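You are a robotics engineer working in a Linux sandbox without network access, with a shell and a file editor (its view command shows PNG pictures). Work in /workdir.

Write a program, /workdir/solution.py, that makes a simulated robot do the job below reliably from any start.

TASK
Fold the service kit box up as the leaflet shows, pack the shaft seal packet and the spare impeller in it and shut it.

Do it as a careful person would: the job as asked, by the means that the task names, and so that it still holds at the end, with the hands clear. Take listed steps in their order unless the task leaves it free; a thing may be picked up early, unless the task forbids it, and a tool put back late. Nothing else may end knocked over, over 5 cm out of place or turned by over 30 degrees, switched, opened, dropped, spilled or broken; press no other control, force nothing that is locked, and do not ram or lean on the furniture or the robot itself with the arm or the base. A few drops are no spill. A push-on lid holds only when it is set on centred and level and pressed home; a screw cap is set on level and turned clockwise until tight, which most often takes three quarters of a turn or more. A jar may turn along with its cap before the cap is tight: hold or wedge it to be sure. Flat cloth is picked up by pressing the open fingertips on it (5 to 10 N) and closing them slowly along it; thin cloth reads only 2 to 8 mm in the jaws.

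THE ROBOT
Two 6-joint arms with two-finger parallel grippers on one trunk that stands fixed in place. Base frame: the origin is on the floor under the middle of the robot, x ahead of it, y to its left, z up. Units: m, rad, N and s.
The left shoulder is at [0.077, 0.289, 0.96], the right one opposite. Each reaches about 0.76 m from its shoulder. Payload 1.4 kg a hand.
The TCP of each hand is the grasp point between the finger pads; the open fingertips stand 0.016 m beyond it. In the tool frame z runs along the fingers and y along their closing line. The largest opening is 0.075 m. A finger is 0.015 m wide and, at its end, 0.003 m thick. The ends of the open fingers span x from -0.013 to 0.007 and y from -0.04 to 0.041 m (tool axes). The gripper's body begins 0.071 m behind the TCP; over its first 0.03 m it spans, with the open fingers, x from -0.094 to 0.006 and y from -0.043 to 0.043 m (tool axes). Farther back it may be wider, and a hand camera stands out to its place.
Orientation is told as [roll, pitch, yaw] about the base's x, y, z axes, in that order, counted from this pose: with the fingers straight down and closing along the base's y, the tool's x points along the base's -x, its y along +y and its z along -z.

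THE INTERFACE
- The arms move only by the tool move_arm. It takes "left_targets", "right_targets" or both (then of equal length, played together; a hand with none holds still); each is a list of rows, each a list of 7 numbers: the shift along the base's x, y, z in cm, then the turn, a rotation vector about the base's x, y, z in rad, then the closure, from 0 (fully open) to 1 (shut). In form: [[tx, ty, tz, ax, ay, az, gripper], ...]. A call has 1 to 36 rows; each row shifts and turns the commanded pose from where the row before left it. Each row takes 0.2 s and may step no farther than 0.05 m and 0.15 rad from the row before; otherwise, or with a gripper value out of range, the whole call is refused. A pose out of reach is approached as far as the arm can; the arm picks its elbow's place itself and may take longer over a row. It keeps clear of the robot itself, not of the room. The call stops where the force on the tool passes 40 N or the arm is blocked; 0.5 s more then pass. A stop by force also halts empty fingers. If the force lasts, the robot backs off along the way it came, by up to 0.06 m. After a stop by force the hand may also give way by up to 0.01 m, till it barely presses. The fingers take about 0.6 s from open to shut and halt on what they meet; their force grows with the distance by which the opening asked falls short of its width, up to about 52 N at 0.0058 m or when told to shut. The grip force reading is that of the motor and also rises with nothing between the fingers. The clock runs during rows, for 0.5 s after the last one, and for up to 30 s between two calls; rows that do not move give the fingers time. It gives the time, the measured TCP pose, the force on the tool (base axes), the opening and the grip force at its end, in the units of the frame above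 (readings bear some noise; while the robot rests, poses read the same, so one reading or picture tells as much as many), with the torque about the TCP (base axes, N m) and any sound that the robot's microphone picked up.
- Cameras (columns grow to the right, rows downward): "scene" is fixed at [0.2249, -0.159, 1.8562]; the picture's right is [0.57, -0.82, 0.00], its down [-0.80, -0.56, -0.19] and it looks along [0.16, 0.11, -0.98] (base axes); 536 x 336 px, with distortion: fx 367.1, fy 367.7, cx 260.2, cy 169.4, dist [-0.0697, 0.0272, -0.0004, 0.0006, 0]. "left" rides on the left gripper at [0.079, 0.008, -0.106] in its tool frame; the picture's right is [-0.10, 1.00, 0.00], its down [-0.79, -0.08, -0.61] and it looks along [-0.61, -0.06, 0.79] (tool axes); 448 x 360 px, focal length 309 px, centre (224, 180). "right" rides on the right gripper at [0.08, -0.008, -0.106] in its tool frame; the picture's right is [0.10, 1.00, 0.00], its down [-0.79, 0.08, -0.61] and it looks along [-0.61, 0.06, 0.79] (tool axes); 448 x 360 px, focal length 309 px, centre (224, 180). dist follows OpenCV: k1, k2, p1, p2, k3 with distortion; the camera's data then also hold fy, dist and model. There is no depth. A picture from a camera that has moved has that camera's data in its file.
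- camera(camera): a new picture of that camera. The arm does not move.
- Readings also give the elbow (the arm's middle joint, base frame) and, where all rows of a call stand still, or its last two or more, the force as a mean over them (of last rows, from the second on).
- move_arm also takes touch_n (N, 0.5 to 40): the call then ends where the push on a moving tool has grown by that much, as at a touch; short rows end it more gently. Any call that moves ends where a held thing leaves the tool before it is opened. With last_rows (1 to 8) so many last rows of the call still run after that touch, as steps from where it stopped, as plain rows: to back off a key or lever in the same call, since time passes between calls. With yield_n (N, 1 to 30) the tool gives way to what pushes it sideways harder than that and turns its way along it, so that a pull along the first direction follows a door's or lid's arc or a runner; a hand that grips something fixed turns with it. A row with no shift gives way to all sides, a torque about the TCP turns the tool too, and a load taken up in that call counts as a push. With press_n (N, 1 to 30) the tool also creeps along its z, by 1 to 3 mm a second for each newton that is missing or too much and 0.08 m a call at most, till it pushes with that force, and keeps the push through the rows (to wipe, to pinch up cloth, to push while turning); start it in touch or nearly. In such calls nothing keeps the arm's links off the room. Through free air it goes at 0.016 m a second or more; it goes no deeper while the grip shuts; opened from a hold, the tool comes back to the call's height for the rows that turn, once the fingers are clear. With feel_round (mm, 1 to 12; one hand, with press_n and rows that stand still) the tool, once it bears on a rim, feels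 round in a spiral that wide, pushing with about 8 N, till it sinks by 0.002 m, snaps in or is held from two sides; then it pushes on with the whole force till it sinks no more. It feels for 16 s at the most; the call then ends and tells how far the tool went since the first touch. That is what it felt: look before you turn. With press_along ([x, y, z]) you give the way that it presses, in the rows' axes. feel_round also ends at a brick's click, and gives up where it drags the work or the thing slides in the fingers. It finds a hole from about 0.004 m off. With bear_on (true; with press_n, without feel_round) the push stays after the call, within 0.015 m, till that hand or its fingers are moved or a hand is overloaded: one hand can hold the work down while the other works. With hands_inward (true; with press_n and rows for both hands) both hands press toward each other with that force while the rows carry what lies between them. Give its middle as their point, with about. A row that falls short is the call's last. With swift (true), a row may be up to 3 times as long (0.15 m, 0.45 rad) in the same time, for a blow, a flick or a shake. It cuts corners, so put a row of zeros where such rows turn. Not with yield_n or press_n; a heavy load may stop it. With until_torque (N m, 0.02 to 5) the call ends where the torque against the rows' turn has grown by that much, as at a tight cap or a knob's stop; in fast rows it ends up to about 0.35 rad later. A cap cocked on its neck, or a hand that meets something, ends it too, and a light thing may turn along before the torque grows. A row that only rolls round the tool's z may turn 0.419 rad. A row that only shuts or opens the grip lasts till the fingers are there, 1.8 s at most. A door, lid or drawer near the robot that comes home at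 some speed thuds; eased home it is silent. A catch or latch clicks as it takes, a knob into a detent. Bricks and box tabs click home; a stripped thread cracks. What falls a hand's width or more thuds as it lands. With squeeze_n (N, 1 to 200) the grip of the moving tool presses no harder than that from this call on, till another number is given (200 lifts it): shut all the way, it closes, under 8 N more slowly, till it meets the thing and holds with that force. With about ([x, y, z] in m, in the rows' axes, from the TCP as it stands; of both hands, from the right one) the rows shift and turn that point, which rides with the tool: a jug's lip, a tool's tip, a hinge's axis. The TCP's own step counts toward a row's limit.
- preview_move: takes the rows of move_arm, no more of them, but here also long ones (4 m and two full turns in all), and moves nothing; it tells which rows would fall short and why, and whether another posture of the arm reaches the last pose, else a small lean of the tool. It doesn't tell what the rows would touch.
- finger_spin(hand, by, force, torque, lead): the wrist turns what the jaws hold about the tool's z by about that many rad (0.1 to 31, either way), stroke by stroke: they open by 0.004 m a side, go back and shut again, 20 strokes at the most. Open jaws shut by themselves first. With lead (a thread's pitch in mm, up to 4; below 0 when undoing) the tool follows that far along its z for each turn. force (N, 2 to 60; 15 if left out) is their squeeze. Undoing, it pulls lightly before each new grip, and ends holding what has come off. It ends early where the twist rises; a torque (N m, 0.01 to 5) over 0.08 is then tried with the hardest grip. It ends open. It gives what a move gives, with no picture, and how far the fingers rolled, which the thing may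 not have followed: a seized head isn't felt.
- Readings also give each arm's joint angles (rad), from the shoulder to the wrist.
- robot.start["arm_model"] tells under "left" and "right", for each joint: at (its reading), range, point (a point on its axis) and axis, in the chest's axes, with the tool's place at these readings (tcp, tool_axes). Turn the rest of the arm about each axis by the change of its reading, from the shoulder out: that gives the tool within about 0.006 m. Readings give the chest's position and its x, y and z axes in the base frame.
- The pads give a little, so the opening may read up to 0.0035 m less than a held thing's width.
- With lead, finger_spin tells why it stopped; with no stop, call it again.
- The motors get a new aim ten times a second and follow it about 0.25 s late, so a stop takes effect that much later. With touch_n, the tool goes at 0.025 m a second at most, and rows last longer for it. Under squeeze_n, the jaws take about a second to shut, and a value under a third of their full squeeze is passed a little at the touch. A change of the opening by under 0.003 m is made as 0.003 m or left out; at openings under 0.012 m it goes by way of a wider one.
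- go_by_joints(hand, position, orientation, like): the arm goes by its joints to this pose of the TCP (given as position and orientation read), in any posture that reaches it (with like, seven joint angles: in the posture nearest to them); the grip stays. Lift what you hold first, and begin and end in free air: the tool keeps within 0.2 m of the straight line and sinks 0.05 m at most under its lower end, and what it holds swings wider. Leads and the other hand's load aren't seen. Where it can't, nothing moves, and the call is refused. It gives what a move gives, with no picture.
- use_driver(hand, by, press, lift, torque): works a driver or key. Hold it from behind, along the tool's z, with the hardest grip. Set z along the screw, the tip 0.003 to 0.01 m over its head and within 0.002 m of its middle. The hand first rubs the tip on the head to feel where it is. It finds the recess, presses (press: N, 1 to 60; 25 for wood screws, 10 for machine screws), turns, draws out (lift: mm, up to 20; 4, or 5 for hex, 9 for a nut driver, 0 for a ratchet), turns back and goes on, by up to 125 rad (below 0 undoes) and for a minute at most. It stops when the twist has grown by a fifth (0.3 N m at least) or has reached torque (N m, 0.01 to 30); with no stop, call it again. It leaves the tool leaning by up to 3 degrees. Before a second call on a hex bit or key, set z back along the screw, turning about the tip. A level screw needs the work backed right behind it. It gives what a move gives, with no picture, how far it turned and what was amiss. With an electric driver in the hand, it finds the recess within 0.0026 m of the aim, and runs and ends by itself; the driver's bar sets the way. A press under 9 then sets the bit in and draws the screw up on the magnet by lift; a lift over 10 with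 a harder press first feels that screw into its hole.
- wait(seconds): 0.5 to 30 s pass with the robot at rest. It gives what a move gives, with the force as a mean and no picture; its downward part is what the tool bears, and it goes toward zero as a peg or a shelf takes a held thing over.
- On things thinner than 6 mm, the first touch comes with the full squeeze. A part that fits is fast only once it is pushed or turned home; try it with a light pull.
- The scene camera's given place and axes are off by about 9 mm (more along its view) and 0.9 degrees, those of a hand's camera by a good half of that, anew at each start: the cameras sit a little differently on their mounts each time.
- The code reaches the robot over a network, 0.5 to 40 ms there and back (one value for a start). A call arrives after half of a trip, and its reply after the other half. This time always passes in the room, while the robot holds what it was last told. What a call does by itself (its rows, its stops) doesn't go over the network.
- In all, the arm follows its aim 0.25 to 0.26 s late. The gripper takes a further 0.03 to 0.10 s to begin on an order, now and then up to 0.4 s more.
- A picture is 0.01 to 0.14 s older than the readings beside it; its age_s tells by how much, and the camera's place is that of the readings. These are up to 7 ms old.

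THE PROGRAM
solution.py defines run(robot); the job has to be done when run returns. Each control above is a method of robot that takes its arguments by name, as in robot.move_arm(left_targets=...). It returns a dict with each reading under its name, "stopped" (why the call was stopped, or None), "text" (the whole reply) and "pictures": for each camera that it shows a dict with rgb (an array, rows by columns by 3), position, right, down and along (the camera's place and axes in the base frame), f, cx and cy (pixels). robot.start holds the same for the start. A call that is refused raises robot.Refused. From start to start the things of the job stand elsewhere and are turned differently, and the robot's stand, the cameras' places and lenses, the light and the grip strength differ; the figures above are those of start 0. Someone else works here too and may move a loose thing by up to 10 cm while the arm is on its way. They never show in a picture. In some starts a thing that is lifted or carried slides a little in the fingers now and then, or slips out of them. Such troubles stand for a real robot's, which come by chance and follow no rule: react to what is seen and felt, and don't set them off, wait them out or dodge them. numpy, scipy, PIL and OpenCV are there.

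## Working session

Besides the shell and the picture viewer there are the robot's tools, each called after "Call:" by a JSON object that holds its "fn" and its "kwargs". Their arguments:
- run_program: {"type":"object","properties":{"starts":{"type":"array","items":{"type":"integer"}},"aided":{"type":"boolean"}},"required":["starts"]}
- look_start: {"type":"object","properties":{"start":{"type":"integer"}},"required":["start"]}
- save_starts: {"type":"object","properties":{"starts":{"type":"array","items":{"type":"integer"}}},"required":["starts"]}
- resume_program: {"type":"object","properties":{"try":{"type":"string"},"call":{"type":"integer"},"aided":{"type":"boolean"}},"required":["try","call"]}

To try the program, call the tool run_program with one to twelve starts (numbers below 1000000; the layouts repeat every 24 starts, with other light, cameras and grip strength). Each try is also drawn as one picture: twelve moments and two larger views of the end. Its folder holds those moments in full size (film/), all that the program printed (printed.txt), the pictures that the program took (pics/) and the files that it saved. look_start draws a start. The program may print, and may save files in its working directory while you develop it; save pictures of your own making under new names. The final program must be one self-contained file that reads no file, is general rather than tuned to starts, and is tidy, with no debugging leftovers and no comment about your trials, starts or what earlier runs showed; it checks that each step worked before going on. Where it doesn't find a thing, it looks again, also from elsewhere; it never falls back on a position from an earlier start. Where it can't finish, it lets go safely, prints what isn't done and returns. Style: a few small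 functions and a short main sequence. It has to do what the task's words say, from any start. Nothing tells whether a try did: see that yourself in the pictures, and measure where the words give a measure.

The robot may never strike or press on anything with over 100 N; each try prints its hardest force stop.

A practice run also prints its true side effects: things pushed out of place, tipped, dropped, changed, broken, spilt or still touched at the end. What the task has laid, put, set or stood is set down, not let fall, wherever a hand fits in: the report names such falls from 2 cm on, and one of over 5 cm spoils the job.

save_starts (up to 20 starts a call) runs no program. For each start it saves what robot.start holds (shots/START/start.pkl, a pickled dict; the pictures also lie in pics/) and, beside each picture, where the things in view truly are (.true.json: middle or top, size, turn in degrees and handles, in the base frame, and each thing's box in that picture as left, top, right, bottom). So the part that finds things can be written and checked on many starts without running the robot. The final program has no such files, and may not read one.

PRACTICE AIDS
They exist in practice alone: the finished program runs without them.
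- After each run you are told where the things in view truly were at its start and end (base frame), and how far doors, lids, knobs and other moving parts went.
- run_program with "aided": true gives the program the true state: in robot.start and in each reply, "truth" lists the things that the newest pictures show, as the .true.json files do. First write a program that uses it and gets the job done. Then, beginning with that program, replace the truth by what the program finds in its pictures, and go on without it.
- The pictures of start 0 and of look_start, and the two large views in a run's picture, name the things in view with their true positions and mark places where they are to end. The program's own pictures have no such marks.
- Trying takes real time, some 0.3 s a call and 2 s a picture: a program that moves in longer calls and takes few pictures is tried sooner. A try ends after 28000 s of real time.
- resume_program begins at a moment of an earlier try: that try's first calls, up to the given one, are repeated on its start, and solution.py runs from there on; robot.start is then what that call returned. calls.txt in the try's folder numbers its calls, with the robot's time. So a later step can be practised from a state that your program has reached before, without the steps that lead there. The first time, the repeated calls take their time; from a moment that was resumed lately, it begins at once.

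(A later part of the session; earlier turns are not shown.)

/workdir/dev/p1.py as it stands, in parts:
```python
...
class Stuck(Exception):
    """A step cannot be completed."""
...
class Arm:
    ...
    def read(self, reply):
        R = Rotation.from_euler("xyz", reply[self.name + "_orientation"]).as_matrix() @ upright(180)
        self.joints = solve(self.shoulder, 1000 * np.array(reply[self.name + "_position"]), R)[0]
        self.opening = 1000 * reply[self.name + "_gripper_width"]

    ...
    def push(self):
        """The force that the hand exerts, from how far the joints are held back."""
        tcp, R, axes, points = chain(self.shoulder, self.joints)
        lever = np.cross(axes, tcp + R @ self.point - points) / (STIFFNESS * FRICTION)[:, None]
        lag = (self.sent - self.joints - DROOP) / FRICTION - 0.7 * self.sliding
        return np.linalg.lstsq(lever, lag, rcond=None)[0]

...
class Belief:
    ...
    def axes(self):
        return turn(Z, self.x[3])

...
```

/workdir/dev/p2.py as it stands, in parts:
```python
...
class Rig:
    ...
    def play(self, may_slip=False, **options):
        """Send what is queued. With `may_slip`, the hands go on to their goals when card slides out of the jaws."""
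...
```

```bash
cd /workdir; cat dev/p6.py dev/devkit.py; cat dev/sb.sh dev/sec.sh
```

```text
from p5 import *
from contextlib import suppress

# ---------------------------------------------------------------- the job


def map_table(rig, overview):
    box = rig.box_cells(overview.eye)
    table = overview.find_table(box)
    rig.table, rig.leaflet = filled(table | ~grown(~box, 12)), overview.find_leaflet(box, table | box)
    if rig.leaflet.any():
        rig.leaflet_distance = distance_to(rig.leaflet)
        toward = GRID[rig.leaflet] - rig.belief.origin
        rig.leaflet_lean = 0.4 * unit(toward[np.linalg.norm(toward, axis=1).argmin()] * [1, 1, 0])


def survey(rig):
    """Find the blank, learn the errors of both arms and of the scene camera on it, and map the table."""
    belief, before = rig.belief, rig.robot.start["pictures"]["scene"]
    hidden = rig.hidden(View(before))
    withdraw(rig, *HANDS)
    picture = rig.picture("scene")
    picture = dict(picture, rgb=np.where(hidden[..., None], picture["rgb"], before["rgb"]))
    overview = rig.overview("scene", picture, hidden)
    place, yaw, _ = overview.find_box(vec(420, 100, TABLE), range(-180, 180, 4), belief.angles, 400)
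    place, yaw, agrees = overview.find_box(place, yaw + np.arange(-4, 4.1), belief.angles, 30)
    if agrees < 0.7:
        raise Stuck("the blank is not to be seen")
    belief.place_box(place, yaw)
    rig.use_box_frame()
    map_table(rig, overview)
    for name in HANDS:
        calibrate(rig, name)
        withdraw(rig, name)
    rig.scene_shift = (belief.origin - place) * [1, 1, 0]
    map_table(rig, rig.overview("scene", picture, hidden))
    look_down(rig, *VANTAGES[0])
    rig.table = filled(rig.table | rig.overview("right").find_table(rig.table))
    rig.table_depth = distance_to(~rig.table) - distance_to(rig.table)
    rig.items = {item: (vec(550, -100, TABLE), 0) for item in SIZES}
    for item in SIZES:
        find_item(rig, item)


# Where the arms can do each step: poses of the box (x, y, yaw) that span such a region, the handiest first.
# Then the points of the box that need the table under them, with the margin that each wants.
BAYS = {
    "sides": ([(405, 70, 62), (400, 0, 60), (385, 160, 55), (455, 130, 75), (430, 20, 74), (360, 50, 58), (420, 170, 64)],
              [(-149, 0, 35), (149, 0, 35), (0, 50, 60)]),
    "ear-": ([(405, 70, 55), (400, -70, 25), (400, 60, 28), (500, -40, 30), (385, 160, 55), (440, 110, 68), (380, 0, 62)],
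             [(0, 20, 60)]),
    "ear+": ([(375, -10, 12), (345, -60, 30), (345, 50, 12), (350, 85, -5), (400, -60, 15), (400, 35, -5), (425, -20, -5)],
             [(0, 20, 60), (0, 160, 40)]),
    "front": ([(412, 60, 27), (350, -50, 30), (360, 130, 20), (420, 130, 30), (470, 50, 20), (450, -50, 0), (370, 90, 0)],
              [(0, -195, 35), (-45, -72, 20), (0, 20, 60)]),
    "back ear+": ([(412, 60, 27), (360, -40, 30), (370, 130, 10), (435, 50, 25), (430, 135, 25), (400, 130, 42)],
                  [(0, 20, 60)]),
    "flap": ([(412, 60, 27), (405, -60, 25), (405, 95, 28), (420, 110, 40), (500, -50, 22), (490, 50, 28), (420, -60, 40)],
             [(0, 326, 35), (0, 200, 60), (0, 0, 50)]),
    "wing-": ([(485, 0, 39), (440, -80, 42), (445, 110, 45), (480, 130, 55), (560, -50, 29), (560, 10, 36), (510, -70, 32)],
              [(-136, 215, 35), (0, 0, 50)]),
    "wing+": ([(485, 0, 39), (434, -70, 25), (434, 35, 25), (470, 35, 38), (525, -30, 40), (500, 40, 41), (445, -10, 12)],
              [(0, 215, 60), (0, 0, 50)]),
    "back": ([(420, 40, 10), (400, 130, 5), (455, 50, 10), (450, 130, 22), (440, -30, 0), (370, -30, 5), (435, 10, 23)],
             [(-86, 0, 15), (0, 0, 60)]),
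    "lid": ([(415, 30, 12), (360, -60, 25), (360, 85, 15), (420, 70, 25), (460, -10, 10), (440, -60, 0), (400, 40, 0)],
            [(-60, -60, 15), (0, 0, 60)]),
}
ROLLED = np.array([90 * (n.startswith(("side", "front")) or n in ("top", "inner")) for n in NAMES])


def best_pose(rig, bay, now, angles):
    """The pose in a bay where the box is well borne and clear of the leaflet; the present one if it will do."""
    corners, supports = (np.array(part, float) for part in BAYS[bay])
    poses = np.random.default_rng(0).dirichlet(np.full(len(corners), 0.2), 1500) @ corners
    outside = np.linalg.norm((poses - now) / POSE_SCALE, axis=1).min() > 1
    poses = np.r_[[now], poses]

    def placed(points):
        return poses[:, None] * [1, 1, 0] + points @ expm(poses[:, 2:] * DEG * Z).swapaxes(1, 2)

    overhang = np.maximum(supports[:, 2] - lookup(rig.table_depth, placed(supports * [1, 1, 0])), 0).sum(1)
    leaflet = lookup(rig.leaflet_distance, placed(box_outline(0 * Z, 0, angles)[::8]), 999).min(1)
    cost = overhang / 12 + (np.maximum(70 - leaflet, 0) / 30) ** 2 + np.linalg.norm((poses - corners[0]) / POSE_SCALE, axis=1) / 15
    cost[0] += 99 if outside else -0.9
    return poses[cost.argmin()]


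def swept(start, goal, angles):
    """The cells that the box passes over between two poses."""
    return silhouette([hull for x, y, yaw in np.linspace(start, goal, 8) for hull in box_hulls(vec(x, y, TABLE), yaw, angles)])


def reserve_room(rig):
    """Mark the part of the table that the box will need."""
    rig.reserved, now = rig.box_cells(), rig.belief.pose
    for k, bay in enumerate(BAYS):
        angles = ROLLED * (k > list(BAYS).index("front"))
        before, now = now, best_pose(rig, bay, now, angles)
        rig.reserved |= swept(before, now, angles)


def clear_way(rig, way):
    """Put aside any item that lies in the way."""
    for item in rig.items:
        for _ in range(3):
            if np.linalg.norm(item_place(rig, item)) < 75:
                break
            see_item(rig, item, "scene", 130)
            if lookup(distance_to(way), rig.items[item][0][None]) > np.linalg.norm(SIZES[item][:2]) / 2 + 18:
                break
            put_aside(rig, item, rig.reserved | way)


def bring_box(rig, bay):
    """Move the box to where the arms can do the next step."""
    for _ in range(8):
        now = rig.belief.pose
        goal = best_pose(rig, bay, now, rig.belief.angles)
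        if np.linalg.norm((goal - now) / POSE_SCALE) < 1:
            return
        print("bring", bay, now, goal)
        clear_way(rig, swept(now, goal, rig.belief.angles))
        walls = [wall for wall in ("side+", "side-") if rig.belief.angle(wall) > 75]
        if walls:
            slide_box(rig, goal, grips(rig, walls))
        else:
            drag_blank(rig, now + (goal - now) / max(1, np.linalg.norm((goal - now) / vec(130, 130, 28))))
    raise Stuck("the box could not be brought within reach")


def make_room(rig):
    reserve_room(rig)
    clear_way(rig, rig.reserved)


def fold_side(rig, panel):
    fold_flap(rig, panel, pins(rig, BASE_PLACES, {panel: 152}), 152, 82)


def fold_wing(rig, panel):
    if panel == "wing-":
        holds = pins(rig, LID_PLACES, {panel: 138})
    else:
        holds = pins(rig, WING_HOLDS, {panel: 138}, opening=SHUT)
    fold_flap(rig, panel, holds, 152, 84)


def turn_ear(rig, m, n):
    panel = ("front" if n < 0 else "back") + " ear" + "+-"[m < 0]
    fold_ear(rig, m, n, grips(rig) if (m, n) == (1, 1) else pins(rig, np.r_[BASE_PLACES[::2], LID_PLACES], {panel: 141}))


def fold_front(rig):
    fold_flap(rig, "front", pins(rig, FRONT_HOLDS), 92, 22)


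def fold_inner(rig):
    if rig.clicks < 2:
        if rig.retries:
            fold_front(rig)
        roll_front(rig, pins(rig, FRONT_HOLDS))
    rig.belief.loosen(3, 1)
    for panel in np.array(NAMES)[ROLLED > 0]:
        rig.belief.expect(panel, 90, 1.5)


def fold_lid_flap(rig):
    holds = pins(rig, LID_PLACES, {"flap": 135})
    foremost = holds.tips[:, 1] + OPEN / 2 * np.abs(holds.axes[:, 1, 1])
    fold_flap(rig, "flap", holds._replace(cost=holds.cost + np.maximum(190 - foremost, 0) / 40), 135, 60)


def raise_back(rig):
    if rig.retries:
        rig.belief.expect("lid", rig.belief.angle("lid"), 20)
    if not rig.retries or review(rig, "back") < 32:
        push_back_up(rig, lift_lid(rig))
    if review(rig, "back") < 30:
        raise Stuck("the back wall does not stay up")


STEPS = [
    ("make room on the table", None, make_room),
    ("fold the left side wall up", "sides", fold_side, "side-"),
    ("fold the right side wall up", "sides", fold_side, "side+"),
    ("turn the left front ear in", "ear-", turn_ear, -1, -1),
    ("turn the right front ear in", "ear+", turn_ear, 1, -1),
    ("fold the front wall up", "front", fold_front),
    ("roll the inner wall in till its tabs click", "front", fold_inner),
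    ("turn the right back ear in", "back ear+", turn_ear, 1, 1),
    ("turn the left back ear in", "flap", turn_ear, -1, 1),
    ("fold the lid's flap", "flap", fold_lid_flap),
    ("fold the lid's left wing", "wing-", fold_wing, "wing-"),
    ("fold the lid's right wing", "wing+", fold_wing, "wing+"),
    ("fold the back wall up", "back", raise_back),
    ("pack the seal packet", "lid", pack, "packet"),
    ("pack the impeller", "lid", pack, "impeller"),
    ("shut the lid", "lid", shut_lid),
]


def let_go(rig):
    """Stop whatever was going on and take both hands away, the higher one first unless the other is in its way."""
    for name, arm in rig.arms.items():
        arm.rewind(arm.done)
        rig.to(name, force=0 * Z)
    for name in 2 * sorted(HANDS, key=lambda name: -rig.at(name)[0][2]):
        with suppress(Stuck):
            withdraw(rig, name)


def attempt(rig, bay, step, *arguments):
    """Do a step; after a setback let go, look at the box again and try in another way."""
    for rig.retries in range(5):
        try:
            if rig.retries:
                let_go(rig)
                find_box_again(rig)
            if bay:
                bring_box(rig, bay)
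            return step(rig, *arguments)
        except Stuck as trouble:
            setback = trouble
            rig.debug(f"SETBACK {trouble}", "left")
    raise setback
import sys,os,pickle,glob,time,numpy as np,cv2
np.set_printoptions(precision=1,suppress=True,linewidth=220)
SHORT={'left side':'side-','right side':'side+','left front ear':'front ear-','right front ear':'front ear+','left back ear':'back ear-','right back ear':'back ear+',
 'front wall':'front','wall top':'top','inner wall':'inner','back wall':'back','lid':'lid','lid flap':'flap','left lid wing':'wing-','right lid wing':'wing+'}
AB={'side-':'s-','side+':'s+','front ear-':'fe-','front ear+':'fe+','back ear-':'be-','back ear+':'be+','front':'fr','top':'tp','inner':'in','back':'bk','lid':'ld','flap':'fl','wing-':'w-','wing+':'w+'}
class Spy:
    "wraps the robot: counts calls, keeps the truth"
    def __init__(s,robot):
        s.r=robot; s.start=robot.start; s.Refused=robot.Refused; s.T={}; s.n=0; s.pics=[]; s.take(robot.start)
    def take(s,r):
        if 'clock' in r: s.clock=r['clock']
        if 'left_position' in r: s.last=r
        t=r.get('truth',[]); t=t if isinstance(t,list) else t['things']
        for x in t: n=x['name'].replace('service kit box ',''); s.T[SHORT.get(n,n)]=x
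    def __getattr__(s,k):
        f=getattr(s.r,k)
        def g(**kw):
            r=f(**kw); s.n+=1; s.take(r)
            if k!='preview_move':
                odd=[l for l in r['text'].split('\n') if l and not l.startswith(('stops so far','left_','right_','clock','chest','left joints','right joints'))]
                if odd and k!='camera': print('   !',s.n,str(odd)[:300])
            if k=='camera': s.pics.append(dict(n=s.n,cam=kw['camera'],pic=r['pictures'][kw['camera']],r={a:b for a,b in s.last.items() if a.startswith(('left_','right_'))},T=dict(s.T)))
            return r
        return g
    def ang(s,n): return s.T[n]['now']
    def box(s): b=s.T['service kit box']; return np.array(b['centre'])*1000,b['yaw']
def show(rig,tag,hands='',est=False):
    s=rig.robot; o=[f'{s.n} {tag}']
    for h,a in rig.arms.items():
        if h[0] in hands: o.append(f"{h[0]}:"+'%.0f,%.0f,%.0f'%tuple(rig.at(h)[0])+' P%.0f,%.0f,%.0f'%tuple(rig.push(h))+f" w{a.opening:.1f} g{s.last[h+'_grasp_force']:.0f}")
    if 'service kit box' in s.T:
        c,y=s.box(); b=np.r_[c,y,s.T['service kit box']['tilt']]; old=s.__dict__.setdefault('old',{})
        if est or np.abs(b-old.get('b',0)).max()>2.5: o.append(f"box{c.round().astype(int)} {y:.0f} t{b[4]:.0f}"); old['b']=b
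        for n,t in s.T.items():
            if 'now' in t and (abs(t['now']-old.get(n,0))>1 or est and abs(t['now'])>1.5): o.append(f"{AB[n]}={t['now']:.0f}"); old[n]=t['now']
    if est: o.append(f"| est{rig.belief.x[:4]} "+' '.join(f"{AB[n]}={rig.belief.angle(n):.0f}" for n in AB if abs(rig.belief.angle(n))>0.9))
    print(*o)
def key(r): return f"{r['clock']:.1f}_"+'_'.join(f'{v:.3f}' for v in list(r['left_position'])+list(r['right_position']))
def staged(robot,Rig,stages):
    "runs the stages; after each one a checkpoint is saved, which a resumed run picks up"
    sys.stdout=open('log.txt','w',buffering=1)
    spy=Spy(robot); first=0; rig=None
    if robot.start['clock']>0:
        best=None
        for f in glob.glob('/workdir/dev/ck/*.key'):
            v=np.loadtxt(f); d=abs(v[0]-spy.clock)*0.003+np.abs(v[1:]-np.r_[spy.last['left_position'],spy.last['right_position']]).sum()
            if best is None or d<best[0]: best=(d,f)
        print('resume',best); rig,name,spy.T,spy.n=pickle.load(open(best[1][:-4]+'.pkl','rb')); rig.robot=spy; spy.take(robot.start); rig.note(robot.start)
        for h,a in rig.arms.items(): a.cal=rig.belief.x[rig.belief.CAL[h]]; a.rewind(a.state())
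        first=[f.__name__ for f in stages].index(name)+1
    else: rig=Rig(spy)
    try:
        for f in stages[first:]:
            f(rig); spy.take(spy.wait(seconds=0.5)); show(rig,'== '+f.__name__,est=True)
            rig.robot=None; p=f"/workdir/dev/ck/{os.path.basename(os.getcwd())}_{f.__name__}"
            pickle.dump((rig,f.__name__,spy.T,spy.n),open(p+'.pkl','wb')); rig.robot=spy
            np.savetxt(p+'.key',np.r_[spy.clock,spy.last['left_position'],spy.last['right_position']])
    except Exception:
        import traceback; print(traceback.format_exc()[-1500:]); show(rig,'failed','lr',True)
    pickle.dump(spy.pics,open('pics.pkl','wb'))
#!/bin/bash
# setbacks of a batch
for d in /workdir/runs/$1_*; do echo "--- $(basename $d): $(grep -o '== [a-z]*' $d/log.txt | tail -1)"; grep -E 'SETBACK|Error|   ! ' $d/log.txt | grep -v "heard: click" | sed 's/ l:.*//' | cut -c1-${2:-170} | head -${3:-12}; done
#!/bin/bash
# sec.sh RUN_startK FROM TO : log lines between two call numbers
awk -v a=$2 -v b=$3 '{n=($1=="!")?$2:$1; if(n+0>0 && n==n+0) c=n} c>=a && c<=b' /workdir/runs/$1/log.txt | sed 's/| est.*//; s/ w[0-9.]* g[0-2] / /; s/ w[0-9.]* g[0-2]$//' | cut -c1-${4:-150}
```

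```bash
cd /workdir; cat solution.py; ls runs | tail -8; cat runs/117_start4/log.txt | cut -c1-150 | head -80; cat dev/t38.py
```

```text
import sys; sys.path.insert(0,'/workdir/dev')
from p6 import *
from devkit import *
def dbg(g,tag,h=''):
    if tag.startswith(('SETB','hold')): show(g,tag,h[:1])
Rig.debug=dbg
def probe(rig,name,flap,choice,panel,tilt=-7,lean=0,twist=0,down=4,keep=2,press=8.3,angles=np.r_[0:21:1.5,21:40:3],stops=(),bend=1.0,roll=0):
    holder,out=other(name),flap.out
    slide,side,l0,_=choice
    st,=hook_route(flap,(),slide,side,l0+lean,-7); edge=st.place
    axes=turn(Z,twist)@jaws_across(out,side,l0+lean,tilt)
    rig.arms[name].point=st.point
    held=rig.arms[holder].force@rig.axes
    rig.to(name,edge+9*out+16*Z,axes,speed=100); rig.stay(name)
    rig.to(name,edge+9*out,speed=25); rig.to(name,force=-down*Z)
    rig.to(name,edge,force=-down*Z-min(press,6)*out,speed=15)
    rig.to(holder,force=held+2*out); rig.stay(name,2); rig.play()
    at=rig.at(name)[0]; crease=at*[1,1,0]+edge[2]*Z-flap.length*out; o=[at]
    rig.to(name,force=-keep*Z-press*out); rig.to(holder,force=held+(press-4.5)*out)
    for a in angles:
        T=turn(np.cross(out,Z),a)
        rig.to(name,crease+flap.length*T@out,turn(np.cross(out,Z),roll*a)@axes,force=T@(bend*flap.bend*min(0.08+a/16.5,1)*Z-press*out))
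        if a in stops:
            rig.play(); o.append(f"{a}: {rig.robot.ang(panel):.1f} {rig.at(name)[0][::2]} P{rig.push(name)[::2]}")
            if rig.at(name)[0]@out<at@out-25: break
    rig.play()
    up=rig.at(name)[0]; ang=rig.robot.ang(panel)
    rig.to(name,force=0*Z); rig.to(holder,force=held); rig.to(name,crease+(flap.length+12)*out+30*Z); rig.play()
    print('   ',*o,'end',ang,up,'rest',rig.robot.ang(panel))
    return ang>20
S=(3,6,9,10.5,12,13.5,15,16.5,18,21,27)
V=[{},{},dict(stops=(12,15,18,21,27),press=7.3),dict(angles=np.r_[0:40:6]),dict(twist=-8,press=7.5),dict(lean=-10,press=7.5),dict(roll=-0.3),dict(angles=np.r_[0:21:.5,21:40:3]),dict(press=9.2)]
def exp(g):
    panel='wing-'; flap=FLAPS[panel]
    choices,cost=hook_choices(flap)
    team=lambda:team_up(g,choices,lambda *c:hook_route(flap,(60,100,152),*c),cost,pins(g,LID_PLACES,{panel:138}))
    name,choice=team()
    for k,v in enumerate(V):
        print('V',k,str(v)[:60])
        try:
            if probe(g,name,flap,choice,panel,**v): break
        except Stuck as e:
            print('stuck',str(e)[:60]); let_go(g); find_box_again(g); name,choice=team()
    let_go(g)
def flap(g): pass
def go(g): attempt(g,'wing-',exp)
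def run(robot): staged(robot,Rig,[flap,go])
115_start0
115_start14
115_start15
115_start22
115_start4
115_start7
116_start4
117_start4
resume (np.float64(0.0008999999999999009), '/workdir/dev/ck/114_start4_flap.key')
bring wing- [405.8  49.7  25.7] [487.4   2.7  37.7]
see packet scene [ 563.7 -198.8] 8 0.99
see impeller scene [ 730.5 -177.3] 0 0.99
slide left 1.47 [-86.5  48.   26.5] [ 53.2 -77.7   0. ] 12
look left 0.78
356 hold l:-86,48,24 P-0,0,-1 w2.3 g25 box[408  46 742] 26 t0 be+=84 s+=89 be-=88 fl=47 s-=89 fr=90 fe+=90 tp=88 fe-=90 in=91
look 0.91
right [ 1.1  0.9 31.1] (0, 0, -6, -28) hold [ 60.  235.    4.2] [-1.8  1.  -9.8] [-8.5  4.9  2.1]
look left 0.77
364 hold l:62,234,3 P-0,-0,-18 w74.8 g0 box[487  -6 742] 37 t0 fl=35
look right 0.88
V 0 {}
    [-124.2  213.3    0.8] end 0.0 [-44.6 214.4  45.9] rest 0.0
V 1 {}
    [-124.2  210.6    0.3] end -0.0 [-48.8 209.4  38.1] rest -0.0
V 2 {'stops': (12, 15, 18, 21, 27), 'press': 7.3}
   ! 374 ['stopped in row 10 (right hand): the arm was blocked (hand on something outside); the commanded pose is now the measured one']
stuck a move was cut short: stopped in row 10 (right hand): the ar
again [486.   -4.3 740. ] 37.14182149806113 0.92
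right [ 1.1  0.9 31.1] (0, 0, -6, -28) hold [ 60.  235.    4.2] [-1.8  1.  -9.8] [-8.5  4.9  2.1]
look left 0.81
382 hold l:62,235,3 P-0,-0,-18 w75.1 g0 fl=27
look right 0.88
V 3 {'angles': array([ 0,  6, 12, 18, 24, 30, 36])}
    [-124.   213.1    0.3] end -0.0 [-50.3 212.2  43.4] rest -0.0
V 4 {'twist': -8, 'press': 7.5}
    [-124.7  209.5    0.3] end 0.1 [-45.7 210.9  52.5] rest 0.1
V 5 {'lean': -10, 'press': 7.5}
    [-124.4  212.2    1. ] end -0.0 [-52.8 209.1  44.9] rest -0.0
V 6 {'roll': -0.3}
    [-124.1  210.     0.3] end 0.0 [-46.5 209.4  56.6] rest 0.0
V 7 {'angles': array([ 0. ,  0.5,  1. ,  1.5,  2. ,  2.5,  3. , 
   ! 398 ['stopped in row 36 (right hand): the arm was blocked (hand on something outside); the commanded pose is now the measured one']
stuck a move was cut short: stopped in row 36 (right hand): the ar
again [484.7  -3.4 740. ] 37.219155911156655 0.92
right [ 1.1  0.9 31.2] (0, 0, -6, -28) hold [ 60.  235.    4.2] [-1.8  1.  -9.8] [-8.5  4.9  2.1]
look left 0.9
406 hold l:62,234,3 P-0,0,-18 w74.8 g0 box[486  -3 742] 37 t0 fl=37
look right 0.84
V 8 {'press': 9.2}
    [-124.4  211.8    0.1] end 2.5 [-40.9 209.9  50.2] rest 2.5
414 == go box[487  -3 741] 38 t0 be+=84 s+=89 be-=88 w-=2 fl=37 s-=89 fr=90 fe+=90 tp=88 fe-=90 in=92 | est[479.5   0.4 741.6  37.8] s-=87 s+=90 fe-=9
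import re,glob,sys,collections
# statistics of lift_edge tries by step
S=collections.defaultdict(list)
for f in sorted(glob.glob(f'/workdir/runs/{sys.argv[1]}_start*/log.txt')):
    seq=[];
    for l in open(f):
        m=re.match(r'\d+ (at edge|lifted|released|SETBACK a flap|== (\w+))',l)
        if not m: continue
        if m.group(2):
            if seq: S[m.group(2)].append(f.split('start')[1].split('/')[0]+':'+''.join(seq))
            seq=[]
        elif m.group(1)=='at edge': seq.append('.')
        elif m.group(1)=='released': seq.append('+')
        elif m.group(1).startswith('SET'): seq.append('|')
for k,v in S.items(): print(k,*v)
```

```bash
cd /workdir; python dev/t38.py 114 2>&1 | cut -c1-170 | head -70
```

```text
sm 0:..+ 14:.+ 15:.+ 20:.+ 22:.+ 3:.+ 4:..+ 6:.+ 7:..+ 8:.+ 9:.+
sp 0:.+.+ 14:.+ 15:.+ 20:.+ 22:.+ 3:.+ 4:.+ 6:.+ 7:.+ 8:.+ 9:.+
front 0:.+ 14:..+ 15:.+ 20:.+ 22:..+ 3:..+ 4:..+ 6:.+ 7:..+ 8:..+ 9:.+
flap 0:..+ 14:..+ 15:.+ 20:.+ 22:.+ 3:.+ 4:......+ 6:.+ 7:..+ 8:..+ 9:.+
wm 0:......|.....+ 14:..+ 15:.+.++ 20:.+ 22:..+ 3:.+ 4:......|......|......|......|....+ 6:.+ 7:..+ 8:.+ 9:..+
wp 0:.+ 15:.+ 20:.+ 22:.+ 3:.+ 4:..+ 6:.+ 7:.+
```

```bash
cd /workdir; python - <<'E'
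s=open('solution.py').read()
s=s.replace("bend=1.0,roll=0):","bend=1.0,roll=0,pn=0):")
s=s.replace("rig.to(holder,force=held+(press-4.5)*out)\n","rig.to(holder,force=held+(min(max(press,pn),11)-5)*out)\n    if pn: rig.play()\n")
s=s.replace("""    rig.play()
    up=rig.at""","""    if pn:
        rig.play(press_n=pn,press_along=[float(v) for v in rig.axes@(-out)]); print('   pn',rig.push(name),rig.robot.last[name+'_contact_force'],rig.robot.last['text'][:0])
    else: rig.play()
    o.append(f"P{rig.push(name)} F{np.array(rig.robot.last[name+'_contact_force'])@rig.axes}")
    up=rig.at""")
s=s.replace("    return ang>20","    if pn: rig.adrift.add(name); raise Stuck('resync')\n    return ang>20")
a=s.index("V=[{}"); b=s.index("def exp")
s=s[:a]+"V=[dict(press=8.3,angles=(0,3,6)),dict(press=10.5,angles=(0,3,6)),dict(press=12,angles=(0,3,6)),dict(press=7,pn=11,angles=(0,0,0,0,0,0,0,0,0,0,0,1,2,3,4,5,6)),dict(press=10.5,angles=np.r_[0:40:4]),dict(press=9.6,angles=np.r_[0:40:3]),dict(press=9.2),dict(press=9.2)]\n"+s[b:]
open('solution.py','w').write(s)
E
```

```text
(no output)
```

Call:
{"fn": "resume_program", "kwargs": {"try": "114_start4", "call": 349, "aided": true}}

```text
start 4: the program ran to its end; ended at 894 s after 67 calls; force stops 0; side effects: none; picture: runs/118_start4/film.png
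truly, at the start (base frame, m): service kit box middle [0.439, 0.086, 0.741], turned 70.0 degrees; shaft seal packet middle [0.528, -0.173, 0.749], turned 122.0 degrees; service kit box inside top [0.437, 0.086, 0.743], turned 70.0 degrees; spare impeller middle [0.729, -0.173, 0.748], turned -75.0 degrees; service kit box back wall middle [0.342, 0.121, 0.741], turned to -0.0 degrees (shut 90.0, open 0.0); service kit box right back ear middle [0.381, 0.227, 0.741], turned to 0.0 degrees (shut 90.0, open 0.0); service kit box right lid wing middle [0.281, 0.252, 0.741], turned to 0.0 degrees (shut 90.0, open 0.0); service kit box lid middle [0.25, 0.154, 0.741], turned to -0.0 degrees (shut 90.0, open 0.0); service kit box right side middle [0.477, 0.192, 0.741], turned to -0.0 degrees (shut 90.0, open 0.0); service kit box left back ear middle [0.304, 0.014, 0.741], turned to 0.0 degrees (shut 90.0, open 0.0); service kit box left lid wing middle [0.212, 0.059, 0.741], turned to 0.0 degrees (shut 90.0, open 0.0); service kit box lid flap middle [0.162, 0.186, 0.741], turned to -0.0 degrees (shut 90.0, open 0.0); service kit box left side middle [0.4, -0.021, 0.741], turned to -0.0 degrees (shut 90.0, open 0.0); service kit box front wall middle [0.536, 0.05, 0.741], turned to -0.0 degrees (shut 90.0, open 0.0); service kit box right front ear middle [0.574, 0.157, 0.741], turned to -0.0 degrees (shut 90.0, open 0.0); service kit box wall top middle [0.564, 0.04, 0.741], turned to -0.0 degrees (shut 90.0, open 0.0)
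truly, at the end (base frame, m): service kit box middle [0.489, -0.004, 0.741], turned 37.0 degrees; shaft seal packet middle [0.563, -0.196, 0.749], turned -171.0 degrees; service kit box inside top [0.488, -0.003, 0.743], turned 37.0 degrees; spare impeller middle [0.729, -0.173, 0.748], turned -75.0 degrees; service kit box lid flap middle [0.313, 0.227, 0.755], turned to 36.7 degrees (shut 90.0, open 0.0); service kit box left front ear middle [0.487, -0.097, 0.768], turned to 89.6 degrees (shut 90.0, open 0.0); service kit box right lid wing middle [0.447, 0.221, 0.742], turned to 0.4 degrees (shut 90.0, open 0.0); service kit box left side middle [0.419, -0.057, 0.768], turned to 89.1 degrees (shut 90.0, open 0.0); service kit box lid middle [0.367, 0.156, 0.741], turned to -0.0 degrees (shut 90.0, open 0.0); service kit box left lid wing middle [0.284, 0.097, 0.745], turned to 10.7 degrees (shut 90.0, open 0.0); service kit box wall top middle [0.533, -0.063, 0.795], turned to 87.8 degrees (shut 90.0, open 0.0); service kit box front wall middle [0.535, -0.065, 0.768], turned to 89.5 degrees (shut 90.0, open 0.0); service kit box left back ear middle [0.398, 0.02, 0.768], turned to 87.9 degrees (shut 90.0, open 0.0); leaflet middle [0.651, 0.378, 0.873], turned -28.0 degrees; service kit box back wall middle [0.426, 0.078, 0.741], turned to 0.0 degrees (shut 90.0, open 0.0); service kit box right back ear middle [0.489, 0.092, 0.768], turned to 83.6 degrees (shut 90.0, open 0.0)
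truly, parts that move: service kit box back wall turns from 90 (shut) to 0 (open) degrees: -0 at the start, -0.3 to -0 on the way, 0 at the end; service kit box right back ear turns from 90 (shut) to 0 (open) degrees: 0 at the start, 0 to 84 on the way, 83.6 at the end; service kit box right lid wing turns from 90 (shut) to 0 (open) degrees: 0 at the start, 0 to 0.4 on the way, 0.4 at the end; service kit box lid turns from 90 (shut) to 0 (open) degrees: -0 at the start, -0 to -0 on the way, -0 at the end; service kit box right side turns from 90 (shut) to 0 (open) degrees: -0 at the start, -0 to 89.1 on the way, 89.1 at the end; service kit box left back ear turns from 90 (shut) to 0 (open) degrees: 0 at the start, 0 to 88.1 on the way, 87.9 at the end; service kit box left lid wing turns from 90 (shut) to 0 (open) degrees: 0 at the start, 0 to 30.9 on the way, 10.7 at the end; service kit box lid flap turns from 90 (shut) to 0 (open) degrees: -0 at the start, -0 to 46.7 on the way, 36.7 at the end
```

```bash
cd /workdir; cat runs/118_start4/log.txt | cut -c1-170 | tail -n +8 | grep -v -E '^look|^right \[|^again'
```

```text
364 hold l:63,233,2 P-0,-0,-18 w74.8 g0 box[487  -6 742] 37 t0 fl=40
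V 0 {'press': 8.3, 'angles': (0, 3, 6)}
    [-124.1  213.     0.6] P[ 7.8 -0.2  2.5] F[-11.2  -0.7  -2.4] end 2.0 [-121.8  212.3    3.7] rest 1.5
V 1 {'press': 10.5, 'angles': (0, 3, 6)}
    [-124.3  211.2    0.5] P[10.2  0.1  1.6] F[-14.6  -1.6  -2.6] end 6.2 [-120.9  210.5    5.3] rest 0.9
V 2 {'press': 12, 'angles': (0, 3, 6)}
   ! 374 ['stopped in row 6 (right hand): the arm was blocked (hand on something outside); the commanded pose is now the measured one']
stuck a move was cut short: stopped in row 6 (right hand): the arm
382 hold l:63,234,3 P-0,-0,-18 w74.8 g0 fl=31
V 3 {'press': 7, 'pn': 11, 'angles': (0, 0, 0, 0, 0, 0, 0, 0, 0,
   pn [ 11.9   4.9 -12.1] [-13.0, -10.3, -1.9] 
    [-124.1  212.4    0.5] P[ 11.9   4.9 -12.1] F[-16.6  -0.4  -1.9] end 6.4 [-121.1  212.3    6.5] rest 1.0
stuck resync
396 hold l:62,233,2 P-0,0,-18 w75.1 g0 fl=37
V 4 {'press': 10.5, 'angles': array([ 0,  4,  8, 12, 16, 20, 24,
   ! 400 ['stopped in row 12 (right hand): the arm was blocked (hand on something outside); the commanded pose is now the measured one']
stuck a move was cut short: stopped in row 12 (right hand): the ar
408 hold l:62,233,3 P-0,0,-18 w74.8 g0 w-=3
V 5 {'press': 9.6, 'angles': array([ 0,  3,  6,  9, 12, 15, 18, 
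    [-124.1  211.8   -0.2] P[ 9.2 -0.9  0.6] F[-11.7  -0.6  -0.6] end 30.9 [-116.1  210.8   21.4] rest 10.7
416 == go box[489  -4 741] 37 t0 be+=84 s+=89 be-=88 w-=11 fl=37 s-=89 fr=90 fe+=90 tp=88 fe-=90 in=92 | est[481.7  -1.1 741.6  37.5] s-=88 s+=90 fe-=90 fe+=90 be-=89 be+
```

```bash
cd /workdir; grep -n -E 'at edge|lifted|released|SETBACK|== ' runs/114_start15/log.txt | sed -n '/== flap/,/== wm/p' | cut -c1-150; grep -n -E 'at edge|lifted|released|SETBACK|== ' runs/114_start0/log.txt | sed -n '/== sm/,/== sp/p' | cut -c1-150; echo; grep -h lifted runs/114_start*/log.txt | awk '{print $3}' | awk -F, '{print $3}' | sort -n | uniq -c | tr '\n' ';'
```

```text
175:384 == flap box[482  52 742] 26 t0 be-=88 s-=89 fe-=90 fr=90 fl=50 be+=86 tp=85 s+=89 in=94 fe+=90 | est[477.7  50.3 743.4  26.7] s-=90 s+=92 fe-=
189:402 at edge r:-125,194,-1 P6,1,-4 w74.9 g0
190:404 lifted r:-122,193,11 P7,-2,3 w74.9 g0 w-=14
191:405 released r:-141,199,-0 P-1,-0,-0 w74.9 g0 w-=0
195:451 SETBACK the wing- does not stay folded l:-15,450,190 P1,0,-3 w74.9 g0
203:461 at edge r:-136,196,-2 P6,-0,-3 w74.9 g2
204:463 lifted r:-121,195,13 P6,-2,4 w74.9 g2 w-=17
205:464 released r:-148,196,-1 P0,-0,1 w74.9 g0 w-=3
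209:510 SETBACK the wing- does not stay folded l:-23,450,189 P1,0,-3 w74.9 g0 w-=41
217:520 released r:-144,200,-0 P-0,-1,1 w74.5 g0
221:543 == wm box[554 -45 742] 30 t0 be-=88 s-=89 w-=100 fe-=90 fr=90 fl=50 be+=86 tp=85 s+=89 in=94 fe+=90 | est[550.1 -48.  742.3  30.6] s-=92 s+=91
39:98 == sm box[367  84 741] 55 t0 s-=93 be-=-36 fe-=-36 | est[366.9  88.3 741.   55.2] s-=87 fe-=-27 be-=-28
44:104 at edge l:136,-22,1 P-5,-0,-3 w75.0 g1
45:106 lifted l:93,-22,23 P-4,0,0 w74.3 g0
46:107 released l:151,-20,2 P0,0,-1 w75.0 g0
50:129 SETBACK the side+ does not stay folded l:161,193,188 P-0,1,2 w75.0 g0
59:139 SETBACK the box's outline is not to be seen l:160,190,191 P0,0,-1 w75.0 g0
71:158 at edge l:131,18,1 P-4,0,-5 w75.0 g1
72:160 lifted l:120,16,32 P-9,-1,-1 w75.0 g1 s+=36
73:161 released l:152,18,2 P0,1,-2 w75.0 g0 s+=15
77:188 == sp box[369  85 741] 54 t0 s-=93 s+=87 be-=-36 be+=-16 fe-=-36 fe+=-16 | est[368.5  87.5 741.   55.5] s-=92 s+=90 fe-=-28 fe+=-19 be-=-36 be+

      5 ;      1 11;      1 13;      1 18;      2 19;      1 20;      1 21;      1 22;      9 23;      5 24;      2 25;      7 26;      3 27;      8 28;      8 29;      5 30;      4 31;      6 32;      1 33;      1 34;      1 36;      5 37;      5 38;      3 39;      3 40;      3 41;      4 42;      2 43;      2 44;      1 45;      2 46;      2 47;      3 48;      2 49;      2 50;      2 51;      1 52;      1 61;      1 63;      3 64;      4 65;      3 66;      2 67;      2 68;      1 69;      2 181;      1 182;      4 183;      1 184;
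```

```bash
cd /workdir; for s in 114_start20 114_start22 114_start4 114_start15 114_start3 114_start6; do echo "--- $s"; sed -n '/== pi/,$p' runs/$s/log.txt | sed 's/| est.*//' | cut -c1-190 | grep -v '^look' | head -13; done
```

```text
--- 114_start20
552 == pi box[414  30 741] 11 t0 be-=88 w-=96 s-=90 bk=36 ld=4 fe-=90 fl=52 w+=95 fr=90 be+=84 tp=85 s+=89 fe+=90 in=94 
left 0.94 (0, 180, 0)
right 0.97 (0, 0, 0)
571 held r:5,-77,40 P0,-1,0 w0.0 g0 be-=90 bk=90 ld=44 be+=90
579 held r:1,-69,111 P0,-1,-0 w40.0 g0 ld=64
594 held r:0,-61,64 P0,4,-0 w40.3 g1 bk=87 ld=81 fl=100
594 tucked r:0,-61,64 P0,4,-0 w40.3 g1
595 shifted r:1,-25,79 P1,0,-7 w56.5 g0 fl=93
597 pressed r:2,-27,50 P1,-1,-12 w56.5 g0 bk=90 ld=93 fl=87 be+=92
peer right 0.96 [195.   0.]
measure lid 90.0 0.9 90
603 == shut box[415  28 741] 10 t0 be-=90 w-=95 s-=90 bk=88 ld=95 fe-=90 fl=85 w+=94 fr=90 be+=90 tp=85 s+=90 fe+=90 in=94 
--- 114_start22
553 == pi box[415  47 741] 11 t0 bk=40 s+=89 s-=90 fr=90 be+=85 be-=88 tp=83 fe+=90 fe-=90 in=96 w+=91 w-=91 fl=50 
left 0.95 (0, 180, 0)
right 0.97 (0, 0, 0)
572 held r:3,-78,44 P0,1,-1 w0.0 g0 bk=90 be+=90 be-=90 ld=45
580 held r:-1,-69,111 P1,0,-1 w39.8 g0 ld=64 fl=53
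595 held r:2,-62,60 P0,6,-3 w40.3 g2 bk=86 ld=81 fl=100
595 tucked r:2,-62,60 P0,6,-3 w40.3 g2
596 shifted r:3,-27,73 P0,0,-4 w55.9 g0 ld=83 fl=93
598 pressed r:3,-28,50 P0,-1,-12 w56.1 g1 bk=90 be+=93 ld=93 fl=88
peer right 0.96 [195.   0.]
measure lid 90.0 0.94 90
604 == shut box[416  46 741] 11 t0 bk=88 s+=90 s-=90 fr=90 be+=90 be-=90 tp=84 fe+=90 fe-=90 ld=95 in=96 w+=90 w-=91 fl=85 
--- 114_start4
685 == pi box[414  30 741] 14 t0 bk=39 be+=85 w+=99 s+=89 be-=88 w-=93 fl=46 s-=90 fr=90 fe+=90 tp=87 fe-=90 in=92 
left 0.93 (0, 180, 0)
right 0.98 (0, 0, 0)
704 held r:0,-78,40 P0,1,-0 w0.0 g0 bk=90 be+=90 ld=45 be-=90
712 held r:0,-68,112 P1,0,-2 w40.0 g0 ld=65
727 held r:1,-64,68 P-0,6,-3 w40.3 g2 box[415  27 741] 14 t0 bk=87 ld=88 fl=38
727 tucked r:1,-64,68 P-0,6,-3 w40.3 g2
728 shifted r:1,-30,77 P0,0,-4 w56.3 g0 bk=88 ld=80 fl=39
730 pressed r:2,-29,57 P1,-1,-15 w56.3 g0 bk=90 ld=88 fl=6
peer right 0.97 [195.   0.]
measure lid 90.0 0.78 90
736 == shut box[416  26 741] 14 t0 bk=48 be+=86 w+=99 ld=51 s+=89 be-=88 w-=93 fl=22 s-=90 fr=90 fe+=90 tp=87 fe-=90 in=92 
--- 114_start15
660 == pi box[420  47 741] 10 t0 be-=88 s-=90 w-=100 bk=39 fe-=90 fr=90 fl=49 be+=86 w+=99 tp=85 s+=89 in=94 fe+=90 
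left 0.94 (0, 180, 0)
right 0.97 (0, 0, 0)
679 held r:-2,-78,34 P-0,-1,1 w0.0 g42 be-=90 bk=90 ld=43 be+=90
687 held r:-4,-72,112 P1,4,-1 w40.7 g2 bk=83 ld=63 fl=53
702 held r:-2,-82,58 P0,13,-4 w40.7 g1 box[420  57 750] 11 t6 w-=98 bk=87 ld=89 fl=25 w+=97
702 tucked r:-2,-82,58 P0,13,-4 w40.7 g1
703 shifted r:-3,-44,69 P-1,1,5 w57.2 g1 box[419  60 741] 10 t0 ld=87 fl=-9
705 pressed r:-2,-40,55 P0,0,-9 w57.2 g0 ld=91
peer right 0.96 [195.   0.]
measure lid 25.0 0.76 25
710 SETBACK the lid has sprung open l:-62,303,188 P0,0,-1 w74.9 g0 be-=88 bk=49 ld=54 fl=7 be+=86
again [416.4  55.  740. ] 10.16427101616428 0.71
--- 114_start3
515 == pi box[424  51 741] 11 t0 bk=39 be-=88 s-=90 be+=85 w-=95 s+=89 w+=98 fr=90 fe-=90 tp=87 fl=48 fe+=90 in=92 
left 0.94 (0, 180, 0)
right 0.97 (0, 0, 0)
534 held r:3,-77,43 P0,-0,-0 w0.0 g0 bk=90 be-=90 ld=43 be+=90
542 held r:-1,-68,112 P0,-1,-1 w40.0 g0 ld=64 fl=50
557 held r:-0,-67,69 P1,8,-3 w40.6 g3 bk=87 ld=83 fl=62
557 tucked r:-0,-67,69 P1,8,-3 w40.6 g3
558 shifted r:21,-18,86 P-3,-2,-1 w56.4 g0 box[426  54 741] 12 t0 bk=90 ld=86 fl=32
560 pressed r:2,-25,56 P1,-1,-12 w56.7 g1 box[425  51 741] 12 t0 ld=88 fl=6
peer right 0.96 [195.   0.]
measure lid 20.0 0.92 20
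565 SETBACK the lid has sprung open l:-61,303,189 P-0,0,-1 w74.7 g0 bk=49 be-=88 ld=52 be+=86 fl=24
again [422.3  47.9 740. ] 14.83078441714543 0.82
--- 114_start6
568 == pi box[425  47 741] 10 t0 bk=38 be+=85 s+=89 be-=88 w+=97 s-=89 w-=93 fr=90 fe+=90 tp=84 fe-=90 in=95 fl=48 
left 0.94 (0, 180, 0)
right 0.97 (0, 0, 0)
587 held r:2,-78,41 P0,0,-0 w0.0 g0 bk=90 be+=90 ld=45 be-=90
595 held r:-2,-70,109 P1,-0,-0 w40.1 g0 ld=65
610 held r:-0,-67,71 P2,8,-4 w40.5 g3 bk=87 ld=82 fl=65
610 tucked r:-0,-67,71 P2,8,-4 w40.5 g3
611 shifted r:3,-29,79 P-1,-1,2 w56.2 g0 bk=90 ld=81 fl=51
613 pressed r:0,-29,57 P1,-1,-12 w56.3 g1 ld=88 fl=8
peer right 0.96 [195.   0.]
measure lid 20.0 0.83 20
618 SETBACK the lid has sprung open l:-63,302,189 P0,0,-2 w75.0 g0 bk=49 be+=86 ld=51 be-=88 fl=25
again [419.7  46.8 740. ] 12.740728956901673 0.81
```

```bash
cd /workdir; cat dev/dry.py dev/ed.py; sed -n '/== wp/,/== back/p' runs/114_start20/log.txt | sed 's/| est.*//' | cut -c1-170
```

```text
"dry run: python3 dev/dry.py CHECKPOINT stage... ; arms follow their aims exactly"
import sys; sys.path.insert(0,'/workdir/dev'); sys.path.insert(0,'/workdir')
import solution as S, pickle, collections, time
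from solution import *
import p3,p4,p5,p6
class Fake:
    n=0; clock=0; T={}; last=collections.defaultdict(lambda:9.0)
def play(g,**o):
    g.secs+=0.5+0.2*max(len(a.rows) for a in g.arms.values())
    for h,a in g.arms.items():
        r=np.array([x for x,_ in a.rows]); a.rewind(a.state())
        if len(r):
            a,b=np.linalg.norm(r[:,:3],axis=1).max(),np.linalg.norm(r[:,3:6],axis=1).max()
            if a>5 or b>0.15: print('  ROW TOO LONG',h,a,b)
        arm=g.arms[h]; arm.joints=arm.aim; arm.opening=arm.width if arm.width>0 else 52 if sys._getframe(1).f_globals['__name__']=='p4' else 2.3
    gap=(cdist(*(balls_of(a.shoulder,a.sent,a.opening) for a in g.arms.values()))-RADII-RADII[:,None]).min()
    if gap<15: print('  GAP',round(gap))
    g.clicks+=sys._getframe(1).f_code.co_name=='click_tabs'
class OV:
    def find_angle(s,b,p): return b.angle(p)
    def find_box(s,o,y,*a): return o,np.mean(y),1
    def find_item(s,i,o,*a,**k): return o,0,1
Rig.play=play; Rig.picture=lambda g,c:None; Rig.look=lambda g,h,p=None:(g.use_box_frame(),1)[1]; Rig.debug=lambda g,t,*a:t.startswith('SETB') and print(t); Rig.overview=lambda *a:OV()
g=pickle.load(open('/workdir/dev/ck/'+sys.argv[1]+'.pkl','rb'))[0]; g.robot=Fake(); g.secs=0; g.clicks=0
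for h,a in g.arms.items(): a.cal=g.belief.x[g.belief.CAL[h]]; a.rewind(a.state())
p4.see_item=p6.see_item=lambda *a:True
pr=print; p4.draw_in=lambda g,i:g.items.update({i:(vec(520,-260,740),0)})
import builtins; builtins.print=lambda *a,**k: None if a and str(a[0]).startswith(('look','measure','inside','again')) else pr(*a,**k)
for n in sys.argv[2:]:
    t=time.time(); getattr(S,n+'_')(g); print('==',n,round(time.time()-t,1),round(g.secs)); g.secs=0
def sub(f,a,b):
    f='/workdir/dev/'+f+'.py'; s=open(f).read(); assert s.count(a)==1,(f,s.count(a),a); open(f,'w').write(s.replace(a,b))
465 == wp box[461 -21 742] 16 t0 be-=88 w-=96 s-=90 fe-=90 fl=52 w+=95 fr=90 be+=82 tp=85 s+=89 fe+=90 in=94 
bring back [462.5 -18.7  16.5] [436.4  45.6  10. ]
see packet scene [ 511.1 -243.6] 0 0.35
see impeller scene [ 417.7 -239.3] 0 0.5
slide left 1.44 [-86.5   9.6  26.5] [-6.8 69.1  0. ] -6
look left 0.89
471 nipped l:-85,9,21 P-0,-0,-2 w2.2 g29
472 hold l:-85,9,21 P-0,-0,-2 w2.5 g28
473 slid l:-89,88,25 P-0,-0,-0 w2.5 g29 box[435  43 745] 9 t0
look 0.87
left [  0.9   0.5 149.9] (0, 180, -6) hold [-86.5 -28.8  26.5] [ 0.   6.4 -7.7] [-0.  -7.7 -6.4]
look right 0.58
481 nipped r:-84,-26,25 P-0,-1,1 w2.5 g28 box[434  43 742] 9 t0
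482 hold r:-85,-27,23 P-0,-1,-5 w2.5 g29
look left 0.68
486 nipped l:-0,278,18 P0,1,1 w2.5 g29 fl=65
488 held l:1,172,185 P-0,-1,1 w2.5 g29 bk=45 ld=17 fl=42 be+=86
489 lifted l:2,258,181 P0,0,1 w49.7 g0 bk=17 ld=4 fl=52 be+=82
left 0.95 (0, 180, 0, -27)
505 held l:1,65,179 P0,-1,-0 w0.0 g9 bk=82 ld=14 be+=89
peer left 0.96 [165.   0.]
measure back 45.0 0.72 42
512 == back box[435  44 741] 9 t0 be-=88 w-=96 s-=90 bk=38 ld=5 fe-=90 fl=52 w+=95 fr=90 be+=85 tp=85 s+=89 fe+=90 in=94 
```

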